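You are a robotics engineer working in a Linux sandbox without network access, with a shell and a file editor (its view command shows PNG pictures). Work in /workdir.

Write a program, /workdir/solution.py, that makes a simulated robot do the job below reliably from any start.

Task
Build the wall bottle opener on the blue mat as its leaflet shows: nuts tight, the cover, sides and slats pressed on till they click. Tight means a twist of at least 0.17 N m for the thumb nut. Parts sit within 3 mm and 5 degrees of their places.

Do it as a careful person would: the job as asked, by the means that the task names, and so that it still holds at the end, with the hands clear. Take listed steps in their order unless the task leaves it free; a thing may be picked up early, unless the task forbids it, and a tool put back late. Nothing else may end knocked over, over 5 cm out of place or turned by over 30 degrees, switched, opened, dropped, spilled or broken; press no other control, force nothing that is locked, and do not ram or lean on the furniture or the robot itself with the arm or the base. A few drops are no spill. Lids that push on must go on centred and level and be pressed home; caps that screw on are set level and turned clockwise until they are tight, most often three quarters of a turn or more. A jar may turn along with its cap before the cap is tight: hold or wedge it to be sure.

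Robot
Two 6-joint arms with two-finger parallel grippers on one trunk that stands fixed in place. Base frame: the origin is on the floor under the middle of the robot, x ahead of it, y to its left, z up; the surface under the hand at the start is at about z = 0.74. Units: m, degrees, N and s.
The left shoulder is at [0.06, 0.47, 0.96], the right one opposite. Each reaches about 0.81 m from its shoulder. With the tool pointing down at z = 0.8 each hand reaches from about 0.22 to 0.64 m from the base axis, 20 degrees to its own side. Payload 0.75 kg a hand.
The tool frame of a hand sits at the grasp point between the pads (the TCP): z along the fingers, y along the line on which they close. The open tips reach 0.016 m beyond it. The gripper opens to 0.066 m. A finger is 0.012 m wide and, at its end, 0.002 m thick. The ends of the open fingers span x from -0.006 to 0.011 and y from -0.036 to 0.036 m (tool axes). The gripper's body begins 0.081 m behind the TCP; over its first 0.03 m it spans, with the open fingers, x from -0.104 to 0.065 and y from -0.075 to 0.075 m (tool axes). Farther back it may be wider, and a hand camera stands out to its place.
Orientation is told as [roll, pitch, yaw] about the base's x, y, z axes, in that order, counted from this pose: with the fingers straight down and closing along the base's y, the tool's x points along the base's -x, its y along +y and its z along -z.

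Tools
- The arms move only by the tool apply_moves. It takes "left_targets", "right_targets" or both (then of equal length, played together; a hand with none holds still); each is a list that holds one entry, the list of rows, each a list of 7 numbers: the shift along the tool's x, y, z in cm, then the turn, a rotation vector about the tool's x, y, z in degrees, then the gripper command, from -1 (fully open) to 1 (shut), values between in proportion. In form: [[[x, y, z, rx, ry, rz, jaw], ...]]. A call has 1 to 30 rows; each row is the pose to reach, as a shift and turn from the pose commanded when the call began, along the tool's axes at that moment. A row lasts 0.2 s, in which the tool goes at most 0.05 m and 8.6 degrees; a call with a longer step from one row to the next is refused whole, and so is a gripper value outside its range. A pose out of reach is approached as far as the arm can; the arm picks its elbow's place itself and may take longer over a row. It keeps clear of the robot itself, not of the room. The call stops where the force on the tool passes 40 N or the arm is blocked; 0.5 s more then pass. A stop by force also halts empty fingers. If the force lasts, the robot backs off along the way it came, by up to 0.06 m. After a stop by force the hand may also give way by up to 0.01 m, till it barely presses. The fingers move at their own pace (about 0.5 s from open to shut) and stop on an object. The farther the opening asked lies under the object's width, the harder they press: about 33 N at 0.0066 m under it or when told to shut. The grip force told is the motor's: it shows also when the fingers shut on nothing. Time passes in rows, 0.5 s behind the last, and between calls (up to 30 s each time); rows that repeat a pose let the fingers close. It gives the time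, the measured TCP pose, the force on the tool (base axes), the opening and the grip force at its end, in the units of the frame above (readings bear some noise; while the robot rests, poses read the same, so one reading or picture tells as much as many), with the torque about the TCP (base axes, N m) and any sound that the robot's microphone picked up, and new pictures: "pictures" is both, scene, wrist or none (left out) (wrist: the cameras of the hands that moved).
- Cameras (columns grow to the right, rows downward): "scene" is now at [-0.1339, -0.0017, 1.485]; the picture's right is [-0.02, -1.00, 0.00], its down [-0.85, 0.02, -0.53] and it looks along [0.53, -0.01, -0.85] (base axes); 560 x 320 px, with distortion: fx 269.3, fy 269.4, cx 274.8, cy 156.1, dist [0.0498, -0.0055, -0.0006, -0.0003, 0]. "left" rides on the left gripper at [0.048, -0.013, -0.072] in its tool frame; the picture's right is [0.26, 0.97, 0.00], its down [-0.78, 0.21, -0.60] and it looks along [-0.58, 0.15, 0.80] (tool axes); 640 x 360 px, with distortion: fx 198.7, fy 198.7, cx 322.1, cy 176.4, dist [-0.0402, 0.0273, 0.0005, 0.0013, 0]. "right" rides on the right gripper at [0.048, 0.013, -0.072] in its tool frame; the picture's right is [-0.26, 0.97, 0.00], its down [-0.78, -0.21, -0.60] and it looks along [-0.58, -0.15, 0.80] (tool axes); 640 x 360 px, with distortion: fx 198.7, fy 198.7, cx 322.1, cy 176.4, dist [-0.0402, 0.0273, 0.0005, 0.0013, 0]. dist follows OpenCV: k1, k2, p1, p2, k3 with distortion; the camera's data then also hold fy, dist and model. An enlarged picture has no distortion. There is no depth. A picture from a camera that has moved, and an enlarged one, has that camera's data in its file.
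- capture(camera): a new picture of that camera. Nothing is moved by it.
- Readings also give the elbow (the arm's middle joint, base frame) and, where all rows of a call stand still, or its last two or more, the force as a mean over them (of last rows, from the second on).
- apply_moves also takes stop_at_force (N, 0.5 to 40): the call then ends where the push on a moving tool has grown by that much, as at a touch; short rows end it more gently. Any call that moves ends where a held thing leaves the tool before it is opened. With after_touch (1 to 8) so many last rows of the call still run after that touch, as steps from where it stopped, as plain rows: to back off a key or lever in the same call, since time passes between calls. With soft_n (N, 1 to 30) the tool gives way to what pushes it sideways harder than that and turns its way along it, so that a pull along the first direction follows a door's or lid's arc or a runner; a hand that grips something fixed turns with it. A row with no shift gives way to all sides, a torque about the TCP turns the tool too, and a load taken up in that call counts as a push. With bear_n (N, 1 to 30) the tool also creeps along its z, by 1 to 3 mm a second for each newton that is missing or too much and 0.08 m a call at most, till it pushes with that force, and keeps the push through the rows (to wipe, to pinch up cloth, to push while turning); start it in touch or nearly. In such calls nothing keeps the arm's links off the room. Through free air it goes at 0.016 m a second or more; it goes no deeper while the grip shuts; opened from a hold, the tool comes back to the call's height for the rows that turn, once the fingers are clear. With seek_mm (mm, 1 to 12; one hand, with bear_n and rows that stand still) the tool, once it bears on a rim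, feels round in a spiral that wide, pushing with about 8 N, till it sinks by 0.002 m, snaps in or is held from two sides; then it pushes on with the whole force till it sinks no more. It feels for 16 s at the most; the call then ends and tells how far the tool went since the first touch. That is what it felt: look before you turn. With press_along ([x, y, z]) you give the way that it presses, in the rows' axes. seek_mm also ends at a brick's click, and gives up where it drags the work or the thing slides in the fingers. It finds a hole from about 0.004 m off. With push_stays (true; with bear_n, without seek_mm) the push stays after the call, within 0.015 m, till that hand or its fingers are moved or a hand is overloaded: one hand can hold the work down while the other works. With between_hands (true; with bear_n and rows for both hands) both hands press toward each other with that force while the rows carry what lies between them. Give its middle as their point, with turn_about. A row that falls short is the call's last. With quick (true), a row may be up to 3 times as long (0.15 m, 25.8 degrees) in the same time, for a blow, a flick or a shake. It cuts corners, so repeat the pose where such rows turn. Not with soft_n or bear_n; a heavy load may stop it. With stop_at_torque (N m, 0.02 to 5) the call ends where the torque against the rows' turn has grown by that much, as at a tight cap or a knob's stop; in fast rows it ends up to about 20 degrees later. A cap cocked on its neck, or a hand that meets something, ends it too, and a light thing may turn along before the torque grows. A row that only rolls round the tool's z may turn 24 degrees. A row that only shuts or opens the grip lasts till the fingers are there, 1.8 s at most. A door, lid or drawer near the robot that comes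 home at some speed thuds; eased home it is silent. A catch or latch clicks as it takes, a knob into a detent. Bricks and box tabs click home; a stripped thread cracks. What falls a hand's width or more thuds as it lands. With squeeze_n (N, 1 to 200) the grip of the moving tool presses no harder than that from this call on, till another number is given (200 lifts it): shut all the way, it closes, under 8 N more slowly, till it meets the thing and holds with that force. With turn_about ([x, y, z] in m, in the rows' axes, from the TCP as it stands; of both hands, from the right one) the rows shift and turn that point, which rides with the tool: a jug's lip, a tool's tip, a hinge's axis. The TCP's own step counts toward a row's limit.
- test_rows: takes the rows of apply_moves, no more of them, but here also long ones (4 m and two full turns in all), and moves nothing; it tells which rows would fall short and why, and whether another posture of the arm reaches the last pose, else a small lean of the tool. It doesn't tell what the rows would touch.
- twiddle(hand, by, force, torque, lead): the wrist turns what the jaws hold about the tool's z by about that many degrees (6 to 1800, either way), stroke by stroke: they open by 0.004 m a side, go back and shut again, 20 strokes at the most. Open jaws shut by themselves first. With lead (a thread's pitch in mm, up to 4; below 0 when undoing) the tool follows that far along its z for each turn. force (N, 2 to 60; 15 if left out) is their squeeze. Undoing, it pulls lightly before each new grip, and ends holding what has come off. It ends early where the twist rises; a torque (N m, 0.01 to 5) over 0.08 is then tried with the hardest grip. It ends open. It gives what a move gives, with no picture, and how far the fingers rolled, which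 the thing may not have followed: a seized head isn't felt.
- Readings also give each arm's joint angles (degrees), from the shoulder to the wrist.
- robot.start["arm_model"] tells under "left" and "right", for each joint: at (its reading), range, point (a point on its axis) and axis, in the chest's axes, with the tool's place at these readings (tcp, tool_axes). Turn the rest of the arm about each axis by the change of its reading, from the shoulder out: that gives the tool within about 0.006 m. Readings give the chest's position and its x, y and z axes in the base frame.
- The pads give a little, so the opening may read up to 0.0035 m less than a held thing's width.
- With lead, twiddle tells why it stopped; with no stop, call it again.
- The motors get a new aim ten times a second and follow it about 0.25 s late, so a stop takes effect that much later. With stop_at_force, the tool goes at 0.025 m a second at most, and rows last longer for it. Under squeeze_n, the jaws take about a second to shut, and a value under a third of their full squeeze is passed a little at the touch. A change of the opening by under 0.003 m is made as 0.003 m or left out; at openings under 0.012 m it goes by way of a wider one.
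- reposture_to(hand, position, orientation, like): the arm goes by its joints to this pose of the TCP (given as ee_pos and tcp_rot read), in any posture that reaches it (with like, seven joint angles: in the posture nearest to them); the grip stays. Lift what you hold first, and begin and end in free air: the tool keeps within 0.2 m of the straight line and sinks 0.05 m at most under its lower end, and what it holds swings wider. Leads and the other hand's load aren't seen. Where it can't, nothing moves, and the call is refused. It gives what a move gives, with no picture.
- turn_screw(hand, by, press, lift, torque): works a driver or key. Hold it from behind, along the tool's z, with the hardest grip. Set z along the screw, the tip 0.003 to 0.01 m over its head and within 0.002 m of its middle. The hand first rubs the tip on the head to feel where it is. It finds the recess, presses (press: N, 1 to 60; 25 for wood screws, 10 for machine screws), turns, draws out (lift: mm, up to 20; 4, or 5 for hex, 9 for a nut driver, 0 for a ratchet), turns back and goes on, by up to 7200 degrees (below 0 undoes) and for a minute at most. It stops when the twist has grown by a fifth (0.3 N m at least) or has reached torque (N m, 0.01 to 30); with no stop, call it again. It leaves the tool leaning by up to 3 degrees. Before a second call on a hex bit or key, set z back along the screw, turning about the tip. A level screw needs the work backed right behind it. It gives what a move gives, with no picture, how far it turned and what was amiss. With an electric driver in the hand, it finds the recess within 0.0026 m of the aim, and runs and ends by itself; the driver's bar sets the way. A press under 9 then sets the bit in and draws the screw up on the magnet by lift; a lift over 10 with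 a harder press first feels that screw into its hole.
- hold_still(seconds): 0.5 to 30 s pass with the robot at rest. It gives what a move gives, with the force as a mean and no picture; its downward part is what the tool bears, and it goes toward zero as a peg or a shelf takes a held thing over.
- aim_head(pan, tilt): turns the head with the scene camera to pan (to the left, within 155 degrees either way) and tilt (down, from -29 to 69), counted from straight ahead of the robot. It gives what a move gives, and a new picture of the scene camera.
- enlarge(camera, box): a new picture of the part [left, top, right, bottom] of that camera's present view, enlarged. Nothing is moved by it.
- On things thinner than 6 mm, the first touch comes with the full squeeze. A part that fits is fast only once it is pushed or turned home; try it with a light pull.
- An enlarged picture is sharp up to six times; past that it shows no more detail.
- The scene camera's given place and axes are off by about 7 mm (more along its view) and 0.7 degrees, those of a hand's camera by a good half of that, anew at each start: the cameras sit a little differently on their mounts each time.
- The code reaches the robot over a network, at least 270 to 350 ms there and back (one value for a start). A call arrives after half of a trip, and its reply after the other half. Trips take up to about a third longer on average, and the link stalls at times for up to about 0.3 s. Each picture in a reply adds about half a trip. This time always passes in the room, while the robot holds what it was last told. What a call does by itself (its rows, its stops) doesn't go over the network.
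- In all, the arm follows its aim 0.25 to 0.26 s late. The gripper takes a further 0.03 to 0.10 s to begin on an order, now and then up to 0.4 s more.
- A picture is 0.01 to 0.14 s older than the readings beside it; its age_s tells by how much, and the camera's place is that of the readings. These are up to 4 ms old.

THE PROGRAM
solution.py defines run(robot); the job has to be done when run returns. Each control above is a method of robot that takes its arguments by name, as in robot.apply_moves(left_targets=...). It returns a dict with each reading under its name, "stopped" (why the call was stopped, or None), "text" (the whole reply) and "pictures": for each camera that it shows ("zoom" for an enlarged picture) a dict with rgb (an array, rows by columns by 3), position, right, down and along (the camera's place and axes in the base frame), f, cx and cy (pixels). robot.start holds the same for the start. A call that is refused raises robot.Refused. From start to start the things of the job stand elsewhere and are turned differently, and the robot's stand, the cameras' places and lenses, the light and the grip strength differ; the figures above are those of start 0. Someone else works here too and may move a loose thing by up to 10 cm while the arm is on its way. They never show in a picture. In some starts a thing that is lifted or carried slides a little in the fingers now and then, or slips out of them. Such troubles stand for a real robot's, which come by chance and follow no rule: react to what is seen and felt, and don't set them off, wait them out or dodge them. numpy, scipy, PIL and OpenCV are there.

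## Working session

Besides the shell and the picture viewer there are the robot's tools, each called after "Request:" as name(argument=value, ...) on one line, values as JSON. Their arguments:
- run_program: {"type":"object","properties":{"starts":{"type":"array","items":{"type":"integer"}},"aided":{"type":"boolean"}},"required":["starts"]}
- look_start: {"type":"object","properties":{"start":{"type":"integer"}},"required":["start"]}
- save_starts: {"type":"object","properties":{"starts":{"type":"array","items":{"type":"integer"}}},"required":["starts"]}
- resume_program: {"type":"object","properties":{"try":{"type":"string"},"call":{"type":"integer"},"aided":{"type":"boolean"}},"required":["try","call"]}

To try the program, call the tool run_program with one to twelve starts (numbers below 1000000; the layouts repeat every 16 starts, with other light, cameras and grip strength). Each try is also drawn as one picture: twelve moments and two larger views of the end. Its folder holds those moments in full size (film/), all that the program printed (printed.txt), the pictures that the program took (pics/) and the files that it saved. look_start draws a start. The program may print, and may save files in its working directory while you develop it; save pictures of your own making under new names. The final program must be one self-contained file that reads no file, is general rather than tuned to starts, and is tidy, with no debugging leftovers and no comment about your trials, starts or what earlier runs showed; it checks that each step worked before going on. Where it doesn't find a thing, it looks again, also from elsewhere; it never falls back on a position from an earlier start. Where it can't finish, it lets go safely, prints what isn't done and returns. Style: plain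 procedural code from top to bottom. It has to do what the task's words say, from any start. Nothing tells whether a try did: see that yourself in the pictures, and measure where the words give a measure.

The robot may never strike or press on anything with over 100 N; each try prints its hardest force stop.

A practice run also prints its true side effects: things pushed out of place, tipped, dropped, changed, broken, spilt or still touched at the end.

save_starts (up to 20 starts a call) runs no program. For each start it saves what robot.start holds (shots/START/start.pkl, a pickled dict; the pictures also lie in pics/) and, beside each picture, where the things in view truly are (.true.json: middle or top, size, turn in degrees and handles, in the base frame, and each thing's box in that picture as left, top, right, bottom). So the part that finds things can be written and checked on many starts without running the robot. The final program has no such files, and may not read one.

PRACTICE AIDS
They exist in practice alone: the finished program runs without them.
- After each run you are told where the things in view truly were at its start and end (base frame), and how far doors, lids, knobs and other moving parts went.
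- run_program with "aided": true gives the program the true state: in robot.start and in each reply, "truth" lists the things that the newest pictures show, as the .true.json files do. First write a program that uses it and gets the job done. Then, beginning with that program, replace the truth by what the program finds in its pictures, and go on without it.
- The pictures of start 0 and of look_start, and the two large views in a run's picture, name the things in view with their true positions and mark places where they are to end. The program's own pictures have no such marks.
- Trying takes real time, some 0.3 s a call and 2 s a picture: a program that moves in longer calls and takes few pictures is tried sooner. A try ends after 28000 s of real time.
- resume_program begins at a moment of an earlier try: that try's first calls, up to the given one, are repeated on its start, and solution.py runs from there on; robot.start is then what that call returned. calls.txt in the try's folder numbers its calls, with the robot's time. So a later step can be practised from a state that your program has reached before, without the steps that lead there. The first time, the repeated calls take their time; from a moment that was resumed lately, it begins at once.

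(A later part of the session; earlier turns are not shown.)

```bash
cd /workdir; head -c 29000 src/g_skills.py
```

```text
# ---------------------------------------------------------------- getting about and keeping track

HOMES = {'left': pose(DOWN, (0.25, 0.42, 1.05)), 'right': pose(DOWN, (0.25, -0.42, 1.05))}
KINDS = ('side', 'side', 'bottom', 'plinth', 'opener', 'slat', 'slat', 'cover', 'nut', 'nut', 'slug')
# Views for a hand's camera: the fingertips' place from the mat's middle, turn and lean. These are the
# left hand's; the right hand's are their mirror images.
FIRST_VIEWS = [((-0.14, 0.1, 0.17), 0, 0), ((-0.12, 0.08, 0.1), -50, 25), ((-0.1, 0.05, 0.09), -100, 30)]
MORE_VIEWS = [((-0.2, 0.05, 0.13), -90, 25), ((-0.03, 0.12, 0.12), 0, 30), ((-0.04, 0.16, 0.14), 40, 30), ((-0.2, 0.16, 0.15), 20, 0)]


def travel_to(job, arm, joints):
    path = plan_way(job, arm, joints)
    if path is None and joint_margin(joints_for(arm, raised(grip_pose(arm), 0.03))) > 0:
        move(arm, raised(grip_pose(arm), 0.03))
        path = plan_way(job, arm, joints)
    return path is not None and not follow(arm, path)['stopped']


def go_home(job, arm):
    home = joints_at(arm['hand'], HOMES[arm['hand']])
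    return np.abs(arm['joints'] - home).max() < 4 * DEG or travel_to(job, arm, home)


def travel(job, arm, goal):
    """Takes the fingers to a pose in free air, after the other arm has made room."""
    return all(go_home(job, other) for other in job['arms'] if other is not arm) and travel_to(job, arm, joints_for(arm, goal))


def go_to_view(job, arm, view):
    """Takes the hand to a view, or as near to it as the arm reaches with ease."""
    (x, y, z), turn, lean = view
    side = 1 if arm['hand'] == 'left' else -1
    for back, aside in ((0, 0), (0.02, 0.04), (0.04, 0.08), (0.06, 0.12), (0.08, 0.16)):
        goal = hand_pose(carry(job['bench']['pose'], np.array([x - back, (y + aside) * side, z])), turn * side * DEG, lean * DEG)
        if reach_costs(arm, goal) + room_costs(arm, goal[None], FULL_OPENING, things(job))[0] < 3:
            return travel(job, arm, goal)
    return False


def missing(job):
    kinds = list(KINDS)
    for part in job['parts']:
        kinds.remove(part['kind'])
    return kinds


def find_missing(job, picture, screens=(), fallen=False):
    """Looks for each part whose place isn't known; for one that may have fallen, also tipped or propped up."""
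    for kind in missing(job):
        found = [search(job, picture, kind, [*things(job), *screens], *fall) for fall in ((0, 0), *FALLS[kind] * fallen)]
        part = max(filter(None, found), key=lambda body: body['merit'] + 0.05 * (body is found[0]), default=None)
        if part is not None:
            job['parts'].append(dict(part, state='loose', askew=(3 if fallen else 0.1) * DEG))


def look_for_parts(job, arm, fallen=False):
    picture = look(job, arm)
    if picture is not None:
        find_missing(job, picture, [fingers_of(arm)], fallen)


def look_round(job, views, fallen=False):
    """Looks for the missing parts with the hands' cameras."""
    for arm, view in itertools.product(job['arms'], views):
        if missing(job) and go_to_view(job, arm, view):
            look_for_parts(job, arm, fallen)


def stands_there(job, picture, part):
    trial = dict(part)
    fine_fit([picture], [trial], things(job, part), [mover([trial], spread(0.002, 0.0005, 0, DEG))])
    return trial['seen'] <= 12 or merit_of(job, picture, trial, things(job, part)) > 0.3


def follow_board(job, picture):
    """Brings the board, with what is built on it, up to the picture; if it has left its place, it is looked for all round."""
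    board, built = job['board'], assembly(job)

    def fit_from(frame):
        trial = [dict(body, pose=frame @ invert(board['pose']) @ body['pose']) for body in built]
        group = mover(trial, spread(0.006, 0, 0, 1.5 * DEG))
        rough_fit(picture, trial, [], group)
        return fine_fit([picture], trial, things(job, *built), [group])[0], trial
    fits = [fit_from(board['pose'])]
    if fits[0][0] < 0.6 and (found := search(job, picture, 'board', [], least=0.3)):
        found = refit(picture, found, BOARD_SHIFTS)['pose']
        turn = yaw_of(found) + np.pi * (found[:3, 0] @ board['pose'][:3, 0] < 0)
        fits.append(fit_from(flat(*found[:2, 3], board['pose'][2, 3], turn)))
    match, fitted = max(fits, key=lambda fit: fit[0])
    for body, new in zip(built, fitted if match > 0.4 else built):
        body['pose'] = new['pose']
    board['stirred'] = True


def survey(job, lost=None):
    """Checks from above that all is where it was, and finds anew what isn't, first of all the lost part."""
    job['parts'] = [part for part in job['parts'] if part is not lost]
    for arm in job['arms']:
        go_home(job, arm)
    picture = overview(job, carry(job['bench']['pose'], grid(*AREA, 0.04).reshape(-1, 3)))
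    follow_board(job, picture)
    job['parts'] = [part for part in job['parts'] if part['state'] != 'loose' or stands_there(job, picture, part)]
    find_missing(job, picture, fallen=True)
    look_round(job, FIRST_VIEWS + MORE_VIEWS, fallen=True)


def get_ready(job):
    """Finds the board and the parts, and lets each arm learn its errors. Returns whether the board was found."""
    for arm in job['arms']:
        reposture(arm, joints_at(arm['hand'], HOMES[arm['hand']]))
    for pan, tilt in ((3, 50), (-6, 56), (10, 44)):
        job['robot'].aim_head(pan=pan, tilt=tilt)
        picture = overview(job, np.array([(x, y, TABLE) for x in (0.23, 0.74) for y in (-0.34, 0.44)]))
        given = picture['pose']
        if find_bench(job, picture):
            break
    else:
        return False
    job['scene fix'] = picture['pose'] @ invert(given)
    job['board'].update(stirred=False, start=job['board']['pose'])
    find_missing(job, picture)
    for arm, view in itertools.product(job['arms'], FIRST_VIEWS):
        if go_to_view(job, arm, view):
            if np.array_equal(arm['fingers'], np.eye(4)):
                measure_fingers(arm)
            look_for_parts(job, arm)
    look_round(job, MORE_VIEWS)
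    return True


# ---------------------------------------------------------------- picking up and putting down

def squared(grip, kind):
    """The part's pose in the tool's frame once the fingers have squared it and drawn it to their middle."""
    axes = grip[:3, :3]
    faces = np.cross(axes[:, 2], np.cross((0, 1, 0), axes[:, 2])) if kind in ROUND else axes[:, np.abs(axes[1]).argmax()]
    turn = rotation(np.cross(faces * np.sign(faces[1]), (0, 1, 0)) * (abs(faces[1]) > np.cos(15 * DEG)))
    grip = pose(turn, TIP - turn @ TIP) @ grip
    middle = SHAPES[kind]['middle'] if abs(axes[1, 2]) > 0.9 else KNOB
    return pose(place=(0, -carry(grip, middle)[1], 0)) @ grip


def holds(arm, width):
    return width - 0.0045 < arm['gap'] < width + 0.002


def let_go(arm):
    """Opens the fingers and lifts them clear."""
    set_opening(arm, min(FULL_OPENING, arm['gap'] + 0.01))
    arm['held'] = None
    move(arm, backed(grip_pose(arm), HOVER))


def take_hold(job, plan):
    """Looks at a thing from close by, and shuts the fingers on it. Returns whether they hold it."""
    arm, body = plan['arm'], plan['part']
    arm['opening'], expected = plan['opening'], body['pose']
    if not travel(job, arm, backed(body['pose'] @ plan['grasp'], HOVER)):
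        return False
    if look(job, arm, body, body is not job['board']) is None:
        job['sought in vain'].append((body['kind'], middle_of(body)))
        return False
    if size(difference(expected, body['pose'])[3:]) > 15 * DEG:
        plan['outdated'] = True
        return False
    goal = body['pose'] @ plan['grasp']
    for _ in range(3):
        move(arm, backed(goal, 0.012))
        move(arm, goal, 0.003)
        off = difference(goal, grip_pose(arm))
        if size(off[:2]) < 0.0025 and abs(off[2]) < 0.002:
            break
    if size(off[:3]) < 0.005:
        for opening in [*np.arange(plan['opening'], plan['width'] + 0.004, -0.012)[1:], 0]:
            set_opening(arm, opening)
        if holds(arm, plan['width']) or 'any hold' in plan and arm['gap'] > 0.008:
            return True
        set_opening(arm, plan['opening'])
    move(arm, backed(goal, HOVER))
    return False


def pick_up(job, plan):
    arm, part = plan['arm'], plan['part']
    if not take_hold(job, plan):
        return False
    part.update(state='held', grip=squared(invert(grip_pose(arm)) @ part['pose'], part['kind']), width=arm['gap'] + 0.001)
    part['came from'] = plan['goal'] if 'any hold' in plan else part['pose']
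    arm.update(held=part, clicked=False)
    move(arm, backed(grip_pose(arm), HOVER))
    return holds(arm, part['width'])


def seen_well(job, arm):
    """Looks, twice if need be, till the picture agrees with what is known of the board and the held part."""
    return any(look(job, arm) is not None for _ in range(2))


def carry_to(job, arm, goal):
    """Carries the held part to this pose. Returns whether it is still held, and seen well there."""
    part = arm['held']
    return travel(job, arm, goal @ invert(part['grip'])) and holds(arm, part['width']) and seen_well(job, arm)


def put_down(job, arm, rest):
    """Sets the held part down at a free place. Returns whether it is seen there afterwards."""
    part = arm['held']
    if not carry_to(job, arm, raised(rest, HOVER)):
        return False
    if clearance(arm, (rest @ invert(part['grip']))[None], part['width'], things(job))[1][0] < 0:
        return False
    move(arm, raised(rest, 0.01) @ invert(part['grip']))
    move(arm, rest @ invert(part['grip']), 0.002)
    if (grip_pose(arm) @ part['grip'])[2, 3] > rest[2, 3] + 0.0015:
        bear(arm, rest @ invert(part['grip']), 2)
    if (grip_pose(arm) @ part['grip'])[2, 3] > rest[2, 3] + 0.005:
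        job['blocked rests'].append(rest[:3, 3])
        move(arm, raised(grip_pose(arm), 0.02))
        return False
    part.update(state='loose', pose=rest, askew=0.5 * DEG)
    let_go(arm)
    return look(job, arm, part) is not None


def free_hand(job, arm):
    """Empties a hand: at a free place if it can, else just over what is under it. Returns whether the part's place is known."""
    part = arm['held']
    if holds(arm, part['width']):
        rest = best_rest(arm, part, [part['came from'], *rests(job, part)], things(job))
        if rest is not None and put_down(job, arm, rest):
            return True
    if arm['held'] is not None and holds(arm, part['width']):
        points = np.vstack([carry(part['grip'], part['shape']['corners']), *gripper_points(arm['hand'], arm['gap'])])
        way = flat(0, 0, 0) - np.arange(0, 0.2, 0.002)[:, None, None] * np.outer((0, 0, 1, 0), (0, 0, 0, 1))
        room = distance(placed(way @ grip_pose(arm), points), things(job)).min(1)
        move(arm, way[np.argmax(room < 0.003)] @ grip_pose(arm))
    if arm['held'] is not None:
        part['state'] = 'loose'
        let_go(arm)
    return False


def slide_board(job, plan):
    """Drags the board by a handle, with a pull that grows while it lags. Returns whether it is then seen near its goal."""
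    arm, board = plan['arm'], job['board']
    if not take_hold(job, plan):
        return False
    grasp = invert(board['pose']) @ grip_pose(arm)
    way = np.array(between(board['pose'], plan['goal'], 0.001, 0.2 * DEG)) @ grasp
    tips, pull, reached = placed(way, TIP[None])[:, 0, :2], np.zeros(2), 0
    for _ in range(14 + len(way) // 4):
        ahead = min(reached + 7, len(way) - 1)
        stopped = bear(arm, way[ahead], 3, 3, pull)['stopped']
        tip = carry(grip_pose(arm), TIP)[:2]
        pull, reached = pull + 280 * (tips[ahead] - tip), np.linalg.norm(tips - tip, axis=1).argmin()
        job['log']('pull', pull, reached, len(way), (tips[ahead] - tip) * 1e3)
        if stopped or size(tips[-1] - tip) < 0.0015 or size(pull) > 24 or not holds(arm, plan['width']):
            break
    ease(arm)
    frame = grip_pose(arm) @ invert(grasp)
    frame = flat(*frame[:2, 3], board['pose'][2, 3], yaw_of(frame))
    for body in assembly(job)[::-1]:
        body['pose'] = frame @ invert(board['pose']) @ body['pose']
    board['stirred'] = True
    let_go(arm)
    return look(job, arm, board, False) is not None and size(difference(board['pose'], plan['goal'])[:2]) < 0.012


def ease(arm):
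    """Takes the load off an arm that is in touch."""
    return follow(arm, np.linspace(arm['target'], arm['joints'], 4)[1:], free=False)


# ---------------------------------------------------------------- fitting the parts

# The height over its place at which a part meets its studs, ring, groove or pegs.
ENTRY = {'plinth': 0.029, 'opener': 0.019, 'nut': 0.014, 'slug': 0.008, 'cover': 0.008, 'bottom': 0.008, 'side': 0.0093, 'slat': 0.009}
CLICKING = ('cover', 'side', 'slat')
HALF_TONGUE = {'bottom': 0.036, 'side': 0.03}
# Where a fingertip can press on a part (mm).
TOPS = {'plinth': ((-25, 0, 10), (25, 0, 10)), 'opener': ((-34, 0, 5), (34, 0, 5)), 'slug': ((0, 0, 20),),
        'cover': ((0, 0, 26),), 'bottom': ((0, 0, 49),), 'side': ((0, 0, 52),), 'slat': ((0, 0, 10), (0, -30, 10), (0, 30, 10))}
TOUCH = 4
# The height over its place at which a nut meets the thread, and the twist at which a stroke ends.
THREAD, TIGHTENING = 0.006, 0.22
CLEAR_OF_NUT = 0.022


def held_at(job, part, offset):
    """The fingers' pose at which the held part has this pose in the frame of its place."""
    return job['board']['pose'] @ part['place'] @ offset @ invert(part['grip'])


def held_offset(job, arm):
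    return invert(job['board']['pose'] @ arm['held']['place']) @ grip_pose(arm) @ arm['held']['grip']


def outward(part):
    """Which way along its y a panel's place faces away from the board's middle."""
    return np.sign(part['place'][:2, 1] @ part['place'][:2, 3])


def stud_view(job, arm, over):
    """A pose for the held part near this one, at which the hand's camera sees much of the studs past it."""
    part, board = arm['held'], job['board']
    shifts = grid((-0.045, -0.045), (0.046, 0.046), 0.015).reshape(-1, 3)
    poses = board['pose'] @ pose(place=shifts) @ over
    grips = poses @ invert(part['grip'])
    costs = reach_costs(arm, grips) + room_costs(arm, grips, part['width'], things(job)) + CHANCE.uniform(0, 1, len(grips))
    fingers = fingers_of(arm)
    for number, (frame, grip) in enumerate(zip(poses, grips)):
        screens = [dict(part, pose=frame), dict(fingers, pose=grip), *assembly(job)[1:]]
        points = carry(invert(board['pose']), edge_samples(dict(arm['camera'], pose=grip @ arm['mount']), [board], screens)['point'])
        costs[number] += size(shifts[number]) / 0.03 - min(((points[:, 2] > 0.021) & (points[:, 0] < 0)).sum(), 28) / 4
    return poses[costs.argmin()]


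def approach(job, arm):
    """Brings the held part over its place, after a look from where it doesn't hide that place."""
    part, board = arm['held'], job['board']
    over = flat(0, 0.004 * outward(part), 0.05) if part['kind'] == 'side' else flat(0, 0, max(0.03, ENTRY[part['kind']] + 0.014))
    over = part['place'] @ over
    if not carry_to(job, arm, stud_view(job, arm, over) if part['kind'] in ('plinth', 'opener') else board['pose'] @ over):
        return False
    move(arm, board['pose'] @ over @ invert(part['grip']))
    return True


def feel_for(job, arm, spots, point=np.zeros(3), tilt=np.eye(3)):
    """Leads a point of the held part over these spots of its mouth, in light touch, till it sinks in."""
    part = arm['held']
    entry, trim = ENTRY[part['kind']], np.zeros(2)

    def with_point_at(spot, height):
        return held_at(job, part, pose(tilt, np.r_[spot, height] + point - tilt @ point))
    move(arm, with_point_at(spots[0], entry + 0.007))
    if not seen_well(job, arm):
        return False
    move(arm, with_point_at(spots[0], entry), 0.002)
    job['board']['stirred'] = True
    for count, spot in enumerate(spots):
        for _ in range(3):
            bear(arm, with_point_at(spot + trim, entry), TOUCH, 3)
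            place = carry(held_offset(job, arm), point) - point
            if place[2] < entry - 0.0025:
                return True
            miss = spot - place[:2]
            if size(miss) < 0.0008:
                break
            trim = np.clip(trim + np.clip(0.7 * miss, -0.0012, 0.0012), -0.004, 0.004)
        if count > 1 and place[2] < entry - 0.0017:
            return True
    return False


def catch_thread(job, arm):
    """Turns the held nut back and then clockwise under a light push, as far as the arm has room, so that its thread takes."""
    turns = np.arange(-10, 11) * 6 * DEG
    grips = held_at(job, arm['held'], flat(0, 0, THREAD + 0.001, turns))
    barred = turns[reach_costs(arm, grips) + room_costs(arm, grips, STROKE_OPENING, things(job)) > 7]
    last, first = max(barred[barred < 0], default=-np.inf), min(barred[barred > 0], default=np.inf)
    arc = grips[(turns > last) & (turns < min(first, max(last, turns[0]) + 64 * DEG))]
    for grip in [*arc[-1:], *arc[::-2], arc[0]]:
        bear(arm, grip, TOUCH, 4)


def lower_onto(job, arm):
    """Puts the held part over its studs, ring or pegs and lowers it. Returns whether it went in."""
    part = arm['held']
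    turns = np.arange(12) * 1.15
    spots = np.vstack([(0, 0), np.linspace(0.0012, 0.003, 12)[:, None] * np.column_stack([np.cos(turns), np.sin(turns)])])
    if not feel_for(job, arm, spots):
        return False
    drop, height = DROP.get(part['kind'], 0), held_offset(job, arm)[2, 3]
    if part['kind'] == 'nut':
        bear(arm, held_at(job, part, flat(0, 0, THREAD + 0.001)), TOUCH)
    else:
        for level in np.append(np.arange(height, drop + 0.005, -0.006), min(height, drop + 0.003)):
            bear(arm, held_at(job, part, flat(0, 0, level)), 2.5)
    if part['kind'] in CLICKING:
        ease(arm)
    sunk = ENTRY['nut'] - 0.003 if part['kind'] == 'nut' else min(drop + 0.005, ENTRY[part['kind']] - 0.0015)
    return (look(job, arm) is not None or sits_well(part)) and held_offset(job, arm)[2, 3] < sunk


def hook_into(job, arm):
    """Puts one end of the held panel into its groove, draws it up to the groove's end and levels it.

    Returns whether both ends went in.
    """
    part = arm['held']
    end = 1 if carry(invert(part['grip']), TIP)[0] > 0 else -1
    corners = np.outer((end, -end), (HALF_TONGUE[part['kind']], 0, 0))
    spots = np.array([(-3 * end, y * outward(part)) for y in (2, 0.8, 0, -0.8, -1.5, 0, 1.5, 2.5, 0, -2.5)]) * MM
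    if not feel_for(job, arm, spots, corners[0], about(1, 4.5 * DEG * end)):
        return False
    for _ in range(3):
        if not seen_well(job, arm):
            return False
        low, high = carry(held_offset(job, arm), corners) - corners
        if max(low[2], high[2]) < ENTRY[part['kind']] - 0.0015:
            bear(arm, held_at(job, part, flat(0, 0, max(low[2], 0.002))), TOUCH - 1)
            return True
        if low[2] > ENTRY[part['kind']] - 0.0015:
            return False
        job['board']['stirred'] = True
        slope = np.arcsin((high[2] - low[2]) / size(corners[0] * 2))
        for share in (1, 1, 0.6, 0.2, -0.3):
            tilt = about(1, share * slope * end)
            spot = np.array([0.0025 * end, 0, ENTRY[part['kind']] - 0.003])
            bear(arm, held_at(job, part, pose(tilt, spot + corners[0] - tilt @ corners[0])), TOUCH - 1, 3)
    return False


def push_down(arm, goal, forces=(8, 13, 18, 23, 28, 32)):
    """Pushes down ever harder till something clicks, and eases off."""
    for force in forces:
        if arm['clicked'] or bear(arm, goal, force, 5)['stopped']:
            break
    ease(arm)


def press_on(job, part, top):
    """Presses a part home with the shut fingertips. Returns the arm that did; or None."""
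    point = np.array(top) * MM + UP * 0.009
    plan = plan_touch(job, carry(part['pose'], point))
    if plan is None:
        return None
    arm, goal = plan
    touch = invert(part['pose']) @ goal
    if not travel(job, arm, raised(goal, HOVER)):
        return None
    look(job, arm)
    arm.update(opening=0, clicked=False)
    move(arm, raised(part['pose'] @ touch, 0.01))
    move(arm, part['pose'] @ touch, 0.002)
    push_down(arm, raised(part['pose'] @ touch, -0.005), *[] if part['kind'] in CLICKING else [(3, 7)])
    move(arm, raised(part['pose'] @ touch, HOVER))
    set_opening(arm, STROKE_OPENING)
    return arm


def screw_stroke(arm, grips):
    """Turns a nut through these poses of the fingers, and goes back open; over the nut if they have lost it.

    Returns whether it was held, and whether the twist ended the stroke.
    """
    width, path = GRASPS['nut'][2] * MM, joints_for(arm, grips)
    if size(difference(grip_pose(arm), grips[0])[:2]) > 0.004:
        move(arm, raised(grip_pose(arm), max(0, grips[0][2, 3] + CLEAR_OF_NUT - grip_pose(arm)[2, 3])))
        move(arm, raised(grips[0], CLEAR_OF_NUT))
    move(arm, grips[0])
    set_opening(arm, 0)
    arm['target'] = arm['joints']
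    stopped = holds(arm, width) and 'torque' in str(follow(arm, path[1:], free=False, stop_at_torque=TIGHTENING)['stopped'])
    held = holds(arm, width)
    set_opening(arm, STROKE_OPENING)
    if not held:
        move(arm, raised(grip_pose(arm), CLEAR_OF_NUT))
        path = joints_for(arm, raised(grips, CLEAR_OF_NUT))
    back = path[np.abs(path - arm['joints']).sum(1).argmin()::-2]
    follow(arm, np.vstack([back[1:], path[0]]), quick=True)
    return held, stopped and held


def screw_tight(job, nut):
    """Turns a nut down its stud, till the twist has ended two strokes or the fingers have long been sliding
    round it. Returns whether it got so far and the nut is seen down."""
    stroke = plan_stroke(job, nut)
    if stroke is None:
        return False
    arm, turns, lean = stroke
    arm['opening'] = STROKE_OPENING
    if not travel(job, arm, raised(hand_pose(nut_centre(job, nut), turns[0], lean), HOVER)):
        return False
    height, down, stops, misses, turned_down = height_over_place(job, arm, nut, THREAD), False, 0, 0, 0
    for count in range(1, int(4500 * DEG / np.ptp(turns))):
        centre = nut_centre(job, nut) - UP * (0.0015 if down else 0)
        held, stopped = screw_stroke(arm, hand_pose(centre, turns, lean))
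        if stopped or not held or count % 3 == 0:
            height = height_over_place(job, arm, nut, THREAD)
        down = height is not None and height < 0.0015
        stops, misses = stops + (stopped and down), misses + (not held or stopped and not down)
        turned_down += np.ptp(turns) * (held and down)
        tight = stops == 2 or turned_down > 1000 * DEG
        job['log']('stroke', count, held, stopped, height)
        if tight or misses == 4:
            break
    move(arm, raised(grip_pose(arm), HOVER))
    return tight and in_place(job, arm, nut)


def height_over_place(job, arm, part, lift=0.0):
    """Looks how far the highest end of a part that was let go stands over its place; None if it isn't seen there."""
    place = job['board']['pose'] @ part['place']
    part.update(state='set', lift=lift, pose=raised(place, lift / 2))
    job['board']['stirred'] = True
    seen = look(job, arm, part) is not None
    place, corners = job['board']['pose'] @ part['place'], part['shape']['corners']
    off, part['pose'] = carry(part['pose'], corners) - carry(place, corners), place
    job['log']('over place', off.max(0) * 1e3, off.min(0) * 1e3)
    return off[:, 2].max() if seen else None


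def in_place(job, arm, part, lift=0.0):
    """Looks, if need be from farther up too, whether a part sits at its place or up to the lift over it."""
    height = height_over_place(job, arm, part, lift + 0.002)
    if height is None and joint_margin(joints_for(arm, raised(grip_pose(arm), 0.025))) > 0:
        move(arm, raised(grip_pose(arm), 0.025))
        height = height_over_place(job, arm, part, lift + 0.002)
    return height is not None and height < 0.0023 + lift


def fit_part(job, arm):
    """Fits the held part. Returns whether it has clicked home or is seen at its place afterwards."""
    part = arm['held']
    kind = part['kind']
    for _ in range(3):
        if not approach(job, arm):
            return False
        if hook_into(job, arm) if kind in SLOTTED else lower_onto(job, arm):
            break
        ease(arm)
        move(arm, raised(grip_pose(arm), 0.02))
    else:
        return False
    if kind == 'nut':
        catch_thread(job, arm)
    push_down(arm, raised(grip_pose(arm), -0.003), *[] if kind in CLICKING else [()])
    let_go(arm)
    if kind == 'nut':
        return in_place(job, arm, part, THREAD + 0.002)
    for top in TOPS[kind] * 2:
        seen = in_place(job, arm, part)
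        if arm['clicked'] if kind in CLICKING else seen:
            return True
        arm = press_on(job, part, top) or arm
    return seen or in_place(job, arm, part)
```

```bash
cd /workdir; tail -c +29001 src/g_skills.py; cat exp.py; cat lg.sh; cat ed.py
```

```text
"""development harness: logs, truth comparison, overlays, checkpoints"""
import sys,os; sys.path.insert(0,'/workdir')
import main
from main import *
from dbg import draw
from col import NAMES
import pickle,time,json,functools
cv2.setNumThreads(1)
np.set_printoptions(precision=1,suppress=True,linewidth=200)
ST={'truth':None,'n':0,'calls':0,'depth':0,'keep':0}
U=np.r_[[1e3]*3,[57.3]*3]
def tbodies(tr): return [{'kind':NAMES[t['name']],'c':np.array(t['centre']),'yaw':t['yaw'],'tilt':t['tilt']} for t in tr if t['name'] in NAMES]
def log(*a):
    with np.printoptions(precision=2):print(' '*ST['depth']+'#%d'%ST['calls'],*a,file=ST['f'],flush=True)
class Wrap:
    def __init__(s,r): s.r=r;s.start=r.start;s.Refused=r.Refused;s.log=open('replies.txt','w');ST['f']=open('log.txt','w')
    def __getattr__(s,n):
        f=getattr(s.r,n)
        def g(**k):
            r=f(**k);ST['calls']+=1
            if 'clock' in r:ST['last']=r
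            if r.get('truth'):ST['truth']=r['truth']
            if 'clock' in r:ST['all']=[]
            ST['all']=ST.get('all',[])+list(r.get('truth') or [])
            if r.get('heard') or r.get('stopped') or any('reach' in x for x in r):log('!!',r.get('heard'),r.get('stopped'),[x for x in r if 'reach' in x])
            s.log.write('#%d %s %s\n%s\n'%(ST['calls'],n,{a:b for a,b in k.items() if 'targets' not in a},r['text'].split('truth')[0][:1500]));s.log.flush()
            return r
        return g
def rel(job,body):
    T=tbodies(ST['truth'] or []);b=[t for t in T if t['kind']=='board'];c=[t for t in T if t['kind']==body['kind']]
    if not b or not c:return ''
    Bt=flat(*b[0]['c'][:2],TABLE+.002,b[0]['yaw']*DEG);Be=job['board']['pose']
    e=carry(invert(Be),middle_of(body));t=min(c,key=lambda t:size(carry(invert(Bt),t['c'])-e));tt=carry(invert(Bt),t['c'])
    return 'true %s err %s tilt %.0f/%.0f'%(np.round(tt*1e3),(e-tt)*1e3,np.degrees(np.arccos(np.clip(body["pose"][2,2],-1,1))),t['tilt'])
_look=main.look
def look(job,arm,target=None,close=True):
    r=_look(job,arm,target,close);pics,bodies,fitted,members,match,cam,n,good=job.pop('debug');ST['n']+=1
    F=[b for b in fitted if 'image' in b];S=[b for b in fitted if b.get('kind') in('fingers','surroundings')];B=[b for b in fitted if 'shape' in b and b['kind'] not in('fingers','surroundings')]
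    cv2.imwrite('L%03d.jpg'%ST['n'],np.hstack([cv2.resize(draw(p,B,S),(640,360)) for p in F]))
    b=arm['held'] or target
    if ST['keep']:pickle.dump(dict(pics=[dict({k:p[k] for k in('pose','focal','centre','lens')},image=cv2.imencode('.png',p['image'].round().astype(np.uint8))[1]) for p in F],bodies=[{k:x.get(k) for k in('kind','pose','state')} for x in B],fingers=(S[0]['pose'],arm['gap']+.002*(arm['held'] is not None)),truth=ST['truth'],target=[i for i,x in enumerate(B) if b and x['kind']==b['kind'] and size(x['pose'][:3,3]-b['pose'][:3,3])<.002][:1]),open('L%03d.pkl'%ST['n'],'wb'))
    o='' if b is None else '%s %.2f/%d %s'%(b['kind'],b['match'],b['seen'],rel(job,b))
    if arm['held'] is not None and 'place' in b:
        d=difference(np.eye(4),held_offset(job,arm))*U
        if size(d[:3])<60:o+=' at %s'%np.round(d,1)
    log('L%d'%ST['n'],'ok' if r is not None else 'BAD','x%d m%.2f brd %.2f/%d cam %.1f/%.1f'%(n,match,job['board']['match'],job['board']['seen'],*[size(x) for x in((cam['twists']@cam['moved'])*U).reshape(2,3)]),o)
    return r
main.look=look
def traced(name):
    f=getattr(main,name)
    def g(*a,**k):
        log(name,*[x for x in a if isinstance(x,str)]);ST['depth']+=1;r=f(*a,**k);ST['depth']-=1
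        if r is False:log(name,'FALSE')
        return r
    setattr(main,name,g)
for n in'take_hold put_down slide_board catch_thread lower_onto hook_into push_down screw_tight survey press_on free_hand centre_board'.split():
    if hasattr(main,n):traced(n)
_bear=main.bear
def bear(arm,goal,force,*a,**k):
    r=_bear(arm,goal,force,*a,**k);job=ST['job'];p=arm['held']
    d=difference(np.eye(4),held_offset(job,arm)) if p is not None and 'place' in p else difference(goal,grip_pose(arm))
    log('  bear',force,np.round(d*U,1),r[arm['hand']+'_wrist_force']);return r
main.bear=bear
_follow=main.follow
def follow(arm,path,free=True,**k):
    q=arm['joints'];pl=arm['play'].copy();r=_follow(arm,path,free,**k)
    if free and not r['stopped']:
        with open('moves.pkl','ab') as f:pickle.dump(dict(n=ST['calls'],hand=arm['hand'],q0=q,path=np.array(path),q=arm['joints'],aim=joints_at(arm['hand'],arm['aim']),play=pl,held=arm['held'] and arm['held']['kind'],F=r[arm['hand']+'_wrist_force']),f)
    return r
main.follow=follow
def save(job,name):
    j={k:v for k,v in job.items() if k not in('robot','debug','log')};j['arms']=[dict(a,robot=None) for a in job['arms']];pickle.dump(j,open(name,'wb'))
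def load(robot,name):
    j=pickle.load(open(name,'rb'));j['robot']=robot;j['log']=log;j.setdefault('blocked rests',[]);ST['job']=j
    for a in j['arms']:a['robot']=robot
    for b in things(j)+j['parts']:
        if b['kind'] in SHAPES:b['shape']=SHAPES[b['kind']]
    j['surroundings']['shape']=SURROUNDINGS
    return j
def new_job(robot):
    ST['job']=dict(make_job(robot),log=log);return ST['job']
def steps(job,which,base=0):
    for i in which:
        save(job,'s%d_%d.pkl'%(i,base+ST['calls']));t=time.time();ok=main.do_step(job,*steps_for(job)[i]);ok and i in(7,10) and main.centre_board(job);print(i,STEPS[i][0],ok,'%.0fs'%(time.time()-t),end='; ',flush=True)
        if not ok:return False
    save(job,'s11_%d.pkl'%(base+ST['calls']));return True
def whole(robot,keep=0):
    job=new_job(Wrap(robot));ST['keep']=keep
    if not get_ready(job):print('NO BENCH');return
    log('MISSING',missing(job))
    steps(job,range(11))
    for a in job['arms']:go_home(job,a)
    import resource;print('cpu %.0f rss %d'%(time.process_time(),resource.getrusage(0).ru_maxrss>>10))

RNG=np.random.default_rng()
DROPS={}
_travel=main.travel
def travel(job,arm,goal):
    p=arm['held']
    if p is None or not DROPS.get(p['kind']) or not holds(arm,p['width']) or ST.get('lifted') is not p or not upright(p['pose']):return _travel(job,arm,goal)
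    ST['lifted']=None
    for o in job['arms']:
        if o is not arm:go_home(job,o)
    path=plan_way(job,arm,joints_for(arm,goal))
    if path is None:return False
    DROPS[p['kind']]-=1;k=int(RNG.integers(0,len(path)));path=np.vstack([arm['joints'],path,[path[-1]]*5])
    path[k:,4]+=RNG.uniform(-12,12)*DEG*(p['kind'] in ROUND);follow(arm,path[:k+1]);arm['opening']=min(.066,arm['gap']+.007);follow(arm,path[k+1:k+5]);set_opening(arm,0);log('INJECTED DROP',p['kind'],k,len(path)-6);return False
main.travel=travel
_pick=main.pick_up
def pick_up(job,plan):
    r=_pick(job,plan);ST['lifted']=plan['part'];return r
main.pick_up=pick_up
_fm=main.find_missing
def find_missing(job,picture,screens=(),fallen=False):
    n=len(job['parts']);miss=missing(job)
    if fallen and miss:
        ST['nf']=ST.get('nf',0)+1
        pickle.dump(dict(pic=dict({k:picture[k] for k in('pose','focal','centre','lens')},image=cv2.imencode('.png',picture['image'].round().astype(np.uint8))[1]),bodies=[{k:x.get(k) for k in('kind','pose','state')} for x in things(job)],fingers=[(s['pose'],s['shape']) for s in screens],truth=ST['all'],missing=miss),open('F%03d.pkl'%ST['nf'],'wb'))
    _fm(job,picture,screens,fallen)
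    if fallen and miss:
        keep=ST['truth'];ST['truth']=ST['all']
        log('F%d'%ST['nf'],'hand' if screens else 'scene',miss,*['FOUND %s %.2f %s'%(b['kind'],b['merit'],rel(job,b)) for b in job['parts'][n:]]);ST['truth']=keep
main.find_missing=find_missing
def drops(robot,**which):
    job=new_job(Wrap(robot));ST['keep']=1;DROPS.update(which);main.screw_tight=lambda *a:True
    if not get_ready(job):print('NO BENCH');return
    steps(job,range(3))
    for a in job['arms']:go_home(job,a)
grep -v '  bear\|stroke\|pull\|over place\|take_hold$\|survey$\|free_hand\|push_down\|the commanded pose is now XX' $1/log.txt | sed 's/; the commanded pose.*//; s/array(//; s/  */ /g' | awk '!/L[0-9]+ ok .*[0-9] $/' | cut -c1-170
def sub(p,*pairs):
    p='/workdir/src/'+p if '/' not in p else p
    s=open(p).read()
    for a,b in pairs:
        assert s.count(a)==1,(p,a,s.count(a))
        s=s.replace(a,b)
    open(p,'w').write(s)
def fn(p,name,new):
    import re
    p='/workdir/src/'+p;s=open(p).read()
    m=re.search(r'(?ms)^def %s\(.*?(?=^\S|\Z)'%name,s[:]) if 0 else None
    a=s.index('def %s('%name);m=re.search(r'\n\n\n(?=\S)|\n*\Z',s[a:]);b=a+m.start()
    s=s[:a]+new.strip('\n')+s[b:] if new else s[:a]+s[a+m.end():]
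    open(p,'w').write(s)
```

```bash
cd /workdir; cat t_weak.py; echo ----; cat t_fall.py; echo ----; cat t_grip.py | head -40; ls runs | tail -30; nproc
```

```text
from t_grip4 import *
import re
def weakest(pics,b,screens):
    M,A=[],[]
    for p in pics:
        s=edge_samples(p,[b],screens);pl,st=edges_across(p,s,4);noise=np.hypot(1,.0003*p['focal'][0]/s['depth'])
        M.append((st*np.exp(-.5*(pl/np.maximum(1,.8*noise)[:,None])**2)).max(1));A.append(np.arctan2(*s['normal'].T))
    M,A=np.concatenate(M),np.concatenate(A);w=np.cos(A[:,None]-np.arange(6)*np.pi/6)**4
    return M.mean() if len(M) else 0,len(M),((M@w)/(w.sum(0)+1)).min()
R={}
for lg in sorted(glob.glob('runs/04[01]*/log.txt')):
    prev=''
    for l in open(lg):
        m=re.search(r' L(\d+) (ok|BAD).* (\w+) (\d\.\d\d)/(\d+) true \[.*?\] err \[(.*?)\] tilt (\d+)/(\d+)',l)
        if m and 'take_hold' in prev and m[3]!='board' and float(m[4])>.5:
            d,pics,bodies,fing,job=setup(lg[:-7]+'L%03d.pkl'%int(m[1]))
            if d['target']:
                b=bodies[d['target'][0]];e=size(np.array(m[6].split(),float));sc=[fing]+[x for x in bodies if x is not b];r=weakest(pics,b,sc);b['kind']
                c=colour_match(job,pics[0],b,sc)
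                R.setdefault((m[3],e>20),[]).append((r[2],r[0],r[1],c))
        if 'bear' not in l:prev=l
for k,v in sorted(R.items()):
    v=sorted(v);print(k,len(v),' '.join('%.2f(%.2f/%d c%.1f)'%x for x in (v[::-1][:10] if k[1] else v[:5])),'| colour pct',np.round(np.percentile([x[3] for x in v],[0,10,50,100])*100))
----
from t_grip4 import *
import re
def allh(f):
    d,pics,bodies,fing,job=setup(f)
    if not d['target']:return
    part=bodies[d['target'][0]]
    if part['kind'] not in ROUND or part['state']!='loose':return
    screens=[fing,{'kind':'surroundings','shape':SURROUNDINGS,'pose':job['bench']['pose']}]+[b for b in bodies if b is not part]
    middle = middle_of(part);t0=time.time()
    spot = (*middle[:2], resting_height(screens, part['kind'], middle[None])[0])
    out=[]
    for t in range(0,181,30):
        for yaw in np.linspace(0, 2 * np.pi, 1 + int(14 * np.sin(t * DEG)), endpoint=False):
            trial=dict(part,pose=flat(*spot,yaw)@lying(part['kind'],t));g=mover([trial],spread(0.005, 0.002, 6 * DEG, 8 * DEG),middle)
            rough_fit(pics[0],[trial],screens,g,False);fine_fit(pics[:1],[trial],screens,[g]);fine_fit(pics,[trial],screens,[g],FINER)
            out.append((t,trial['match'],trial['seen'],tilt(trial),(middle_of(trial)-middle)*1e3))
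    T=[t for t in tbodies(d['truth']) if t['kind']==part['kind']]
    s=truth(d,job,part);tt=s.split('/')[-1] if s else '?%s'%[round(t['tilt']) for t in T]
    e=re.search(r'err \[(.*?)\]',s);e=e and size(np.array(e[1].split(),float))
    B=[max((o for o in out if o[0]==t),key=lambda o:o[1]*o[2]/(o[2]+20)) for t in range(0,181,30)]
    print(f[9:-4].replace('start',''),part['kind'],'PH' if e and e>20 else '',tt,' '.join('%.0f'%(b[1]*100) for b in B),'best t%.0f n%d'%max(((b[3],b[2]),b[1]*b[2]/(b[2]+20)) [::-1] for b in B)[1],flush=True)
fs=[]
for lg in sorted(glob.glob('runs/041*/log.txt')+glob.glob('runs/040_start[79]*/log.txt')):
    prev=''
    for l in open(lg):
        m=re.search(r' L(\d+) (ok|BAD) x[45].* (nut|slug|cover) ',l)
        if m and 'take_hold' in prev:fs.append(lg[:-7]+'L%03d.pkl'%int(m[1]))
        prev=l
for f in fs[int(sys.argv[1])::2]:allh(f)
----
from exp import *
def loadL(f):
    d=pickle.load(open(f,'rb'))
    pics=[dict(p,image=cv2.imdecode(p['image'],1).astype(np.float32)) for p in d['pics']]
    bodies=[dict(b,shape=SHAPES[b['kind']]) for b in d['bodies']]
    bodies=[b for i,b in enumerate(bodies) if not any(np.array_equal(b['pose'],c['pose']) and b['kind']==c['kind'] for c in bodies[:i])]
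    fing={'kind':'fingers','shape':finger_shape(d['fingers'][1]),'pose':d['fingers'][0]}
    return d,pics,bodies,fing
if __name__=='__main__':
  out=[]
  for n in (21,22,23,24):
    d,pics,bodies,fing=loadL('runs/032_start42/L%03d.pkl'%n)
    held=[b for b in bodies if b['state']=='held'][0]
    main.grip_pose=lambda a:fing['pose']
    arm={'held':held};p0=held['pose']
    t=time.time();fit_grip(pics,arm,fing,[fing]);fine_fit(pics,[held],[fing],[mover([held],grip_doubt(arm,.002))],FINER)
    print(n,difference(p0,held['pose'])*U,held['match'],time.time()-t)
    out.append(cv2.resize(draw(pics[1],[held],[fing]),(640,360)))
  cv2.imwrite('v/x.png',np.vstack([np.hstack(out[:2]),np.hstack(out[2:])]))
038_start56
038_start59
038_start60
038_start61
038_start62
038_start63
038_start76
039_start62
040_start65
040_start66
040_start67
040_start68
040_start69
040_start71
040_start72
040_start78
040_start79
040_start87
040_start92
040_start94
041_start100
041_start101
041_start103
041_start106
041_start108
041_start109
041_start110
041_start96
041_start97
041_start98
2
```

```bash
cd /workdir; export PYTHONPATH=.:$PYTHONPATH OMP_NUM_THREADS=1; time python3 t_weak.py; cat t_grip4.py | head -30
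```

```text
('bottom', False) 11 0.54(0.58/204 c0.7) 0.56(0.75/211 c0.9) 0.68(0.75/214 c0.8) 0.69(0.72/212 c0.2) 0.71(0.75/215 c0.6) | colour pct [21. 56. 66. 88.]
('cover', False) 16 0.63(0.75/222 c0.5) 0.75(0.81/208 c0.7) 0.75(0.83/216 c0.0) 0.76(0.81/225 c0.8) 0.76(0.86/216 c0.1) | colour pct [ 1.  2. 67. 91.]
('nut', False) 111 0.43(0.65/257 c0.7) 0.51(0.56/212 c0.3) 0.51(0.55/209 c0.1) 0.52(0.55/242 c0.1) 0.52(0.57/226 c0.8) | colour pct [ 1. 11. 50. 89.]
('nut', True) 8 0.54(0.60/126 c0.0) 0.35(0.69/177 c0.0) 0.35(0.79/20 c0.0) 0.28(0.52/197 c0.3) 0.24(0.61/203 c0.0) 0.14(0.60/142 c0.0) 0.14(0.71/41 c0.1) 0.01(0.51/4 c0.0) | colour pct [ 0.  0.  1. 33.]
('opener', False) 42 0.42(0.64/271 c0.9) 0.55(0.75/269 c0.9) 0.59(0.76/270 c0.7) 0.59(0.71/261 c0.7) 0.59(0.78/347 c0.9) | colour pct [ 0. 21. 84. 92.]
('plinth', False) 34 0.40(0.64/358 c0.9) 0.74(0.86/390 c0.7) 0.77(0.87/400 c0.1) 0.81(0.88/326 c0.5) 0.87(0.94/319 c0.9) | colour pct [ 8. 59. 87. 96.]
('plinth', True) 19 0.60(0.65/240 c0.2) 0.59(0.64/224 c0.1) 0.57(0.62/224 c0.1) 0.55(0.63/263 c0.4) 0.55(0.62/250 c0.1) 0.54(0.62/248 c0.5) 0.54(0.60/227 c0.2) 0.49(0.69/338 c0.3) 0.47(0.56/379 c0.2) 0.47(0.56/226 c0.2) | colour pct [11. 12. 19. 63.]
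('side', False) 22 0.56(0.69/329 c0.6) 0.57(0.63/339 c0.6) 0.58(0.73/294 c0.8) 0.61(0.69/351 c0.8) 0.62(0.79/330 c0.7) | colour pct [31. 47. 71. 83.]
('slat', False) 22 0.78(0.85/326 c0.0) 0.78(0.82/263 c0.0) 0.79(0.85/253 c0.1) 0.80(0.90/265 c0.8) 0.82(0.91/249 c0.4) | colour pct [ 1.  2. 39. 89.]
('slug', False) 16 0.59(0.70/236 c0.8) 0.65(0.75/254 c0.0) 0.67(0.74/256 c0.0) 0.68(0.77/237 c0.2) 0.69(0.76/257 c0.0) | colour pct [ 0.  1. 34. 85.]
from t_grip import *
import glob
def setup(f):
    d,pics,bodies,fing=loadL(f);g=lambda k:[b for b in bodies if b['kind']==k][0]
    job={'bench':g('bench'),'board':g('board')};return d,pics,bodies,fing,job
def tilt(b):return np.degrees(np.arccos(np.clip(b['pose'][2,2],-1,1)))
def truth(d,job,b):
    ST['truth']=d['truth'];return rel(job,b)
def held(f):
    d,pics,bodies,fing,job=setup(f);h=[b for b in bodies if b['state']=='held'][0];main.grip_pose=lambda a:fing['pose'];arm={'held':h}
    t=time.time();fit_grip(pics,arm,fing,[fing]);fine_fit(pics,[h],[fing],[mover([h],grip_doubt(arm,.002))],FINER)
    print(f[5:],h['kind'],'%.2f'%h['match'],truth(d,job,h),'%.1fs'%(time.time()-t),flush=True)
def fallen(f,quiet=False):
    d,pics,bodies,fing,job=setup(f)
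    if not d['target']:return
    h=bodies[d['target'][0]]
    if h['kind'] not in ROUND or h['state']!='loose':return
    sc=[fing]+[b for b in bodies if b is not h];t=time.time();t0=tilt(h);fit_fallen(pics,h,sc);fine_fit(pics,[h],sc,[mover([h],spread(.002,.001,DEG,DEG))],FINER)
    if not quiet or abs(tilt(h)-t0)>10:print(f[5:],h['kind'],'%.2f'%h['match'],truth(d,job,h),'%.1fs'%(time.time()-t),flush=True)
    return 1
if __name__=='__main__':
  L=lambda r,n:'runs/%s/L%03d.pkl'%(r,n)
  if sys.argv[1]=='0':
    for n in (102,103,105,107,112,113):held(L('038_start60',n))
    for n in (20,22,25,27):held(L('038_start52',n))
    held(L('038_start62',18));held(L('038_start76',66));held(L('038_start76',73))
    for n in (22,23,39,40,41):fallen(L('038_start62',n))
    for n in (62,63):fallen(L('038_start76',n))
  else:
    print(sum(fallen(f,True) or 0 for f in sorted(glob.glob('runs/038_start[45]*/L*.pkl'))),'checked')
real	0m6.012s
user	0m5.725s
sys	0m0.210s
```

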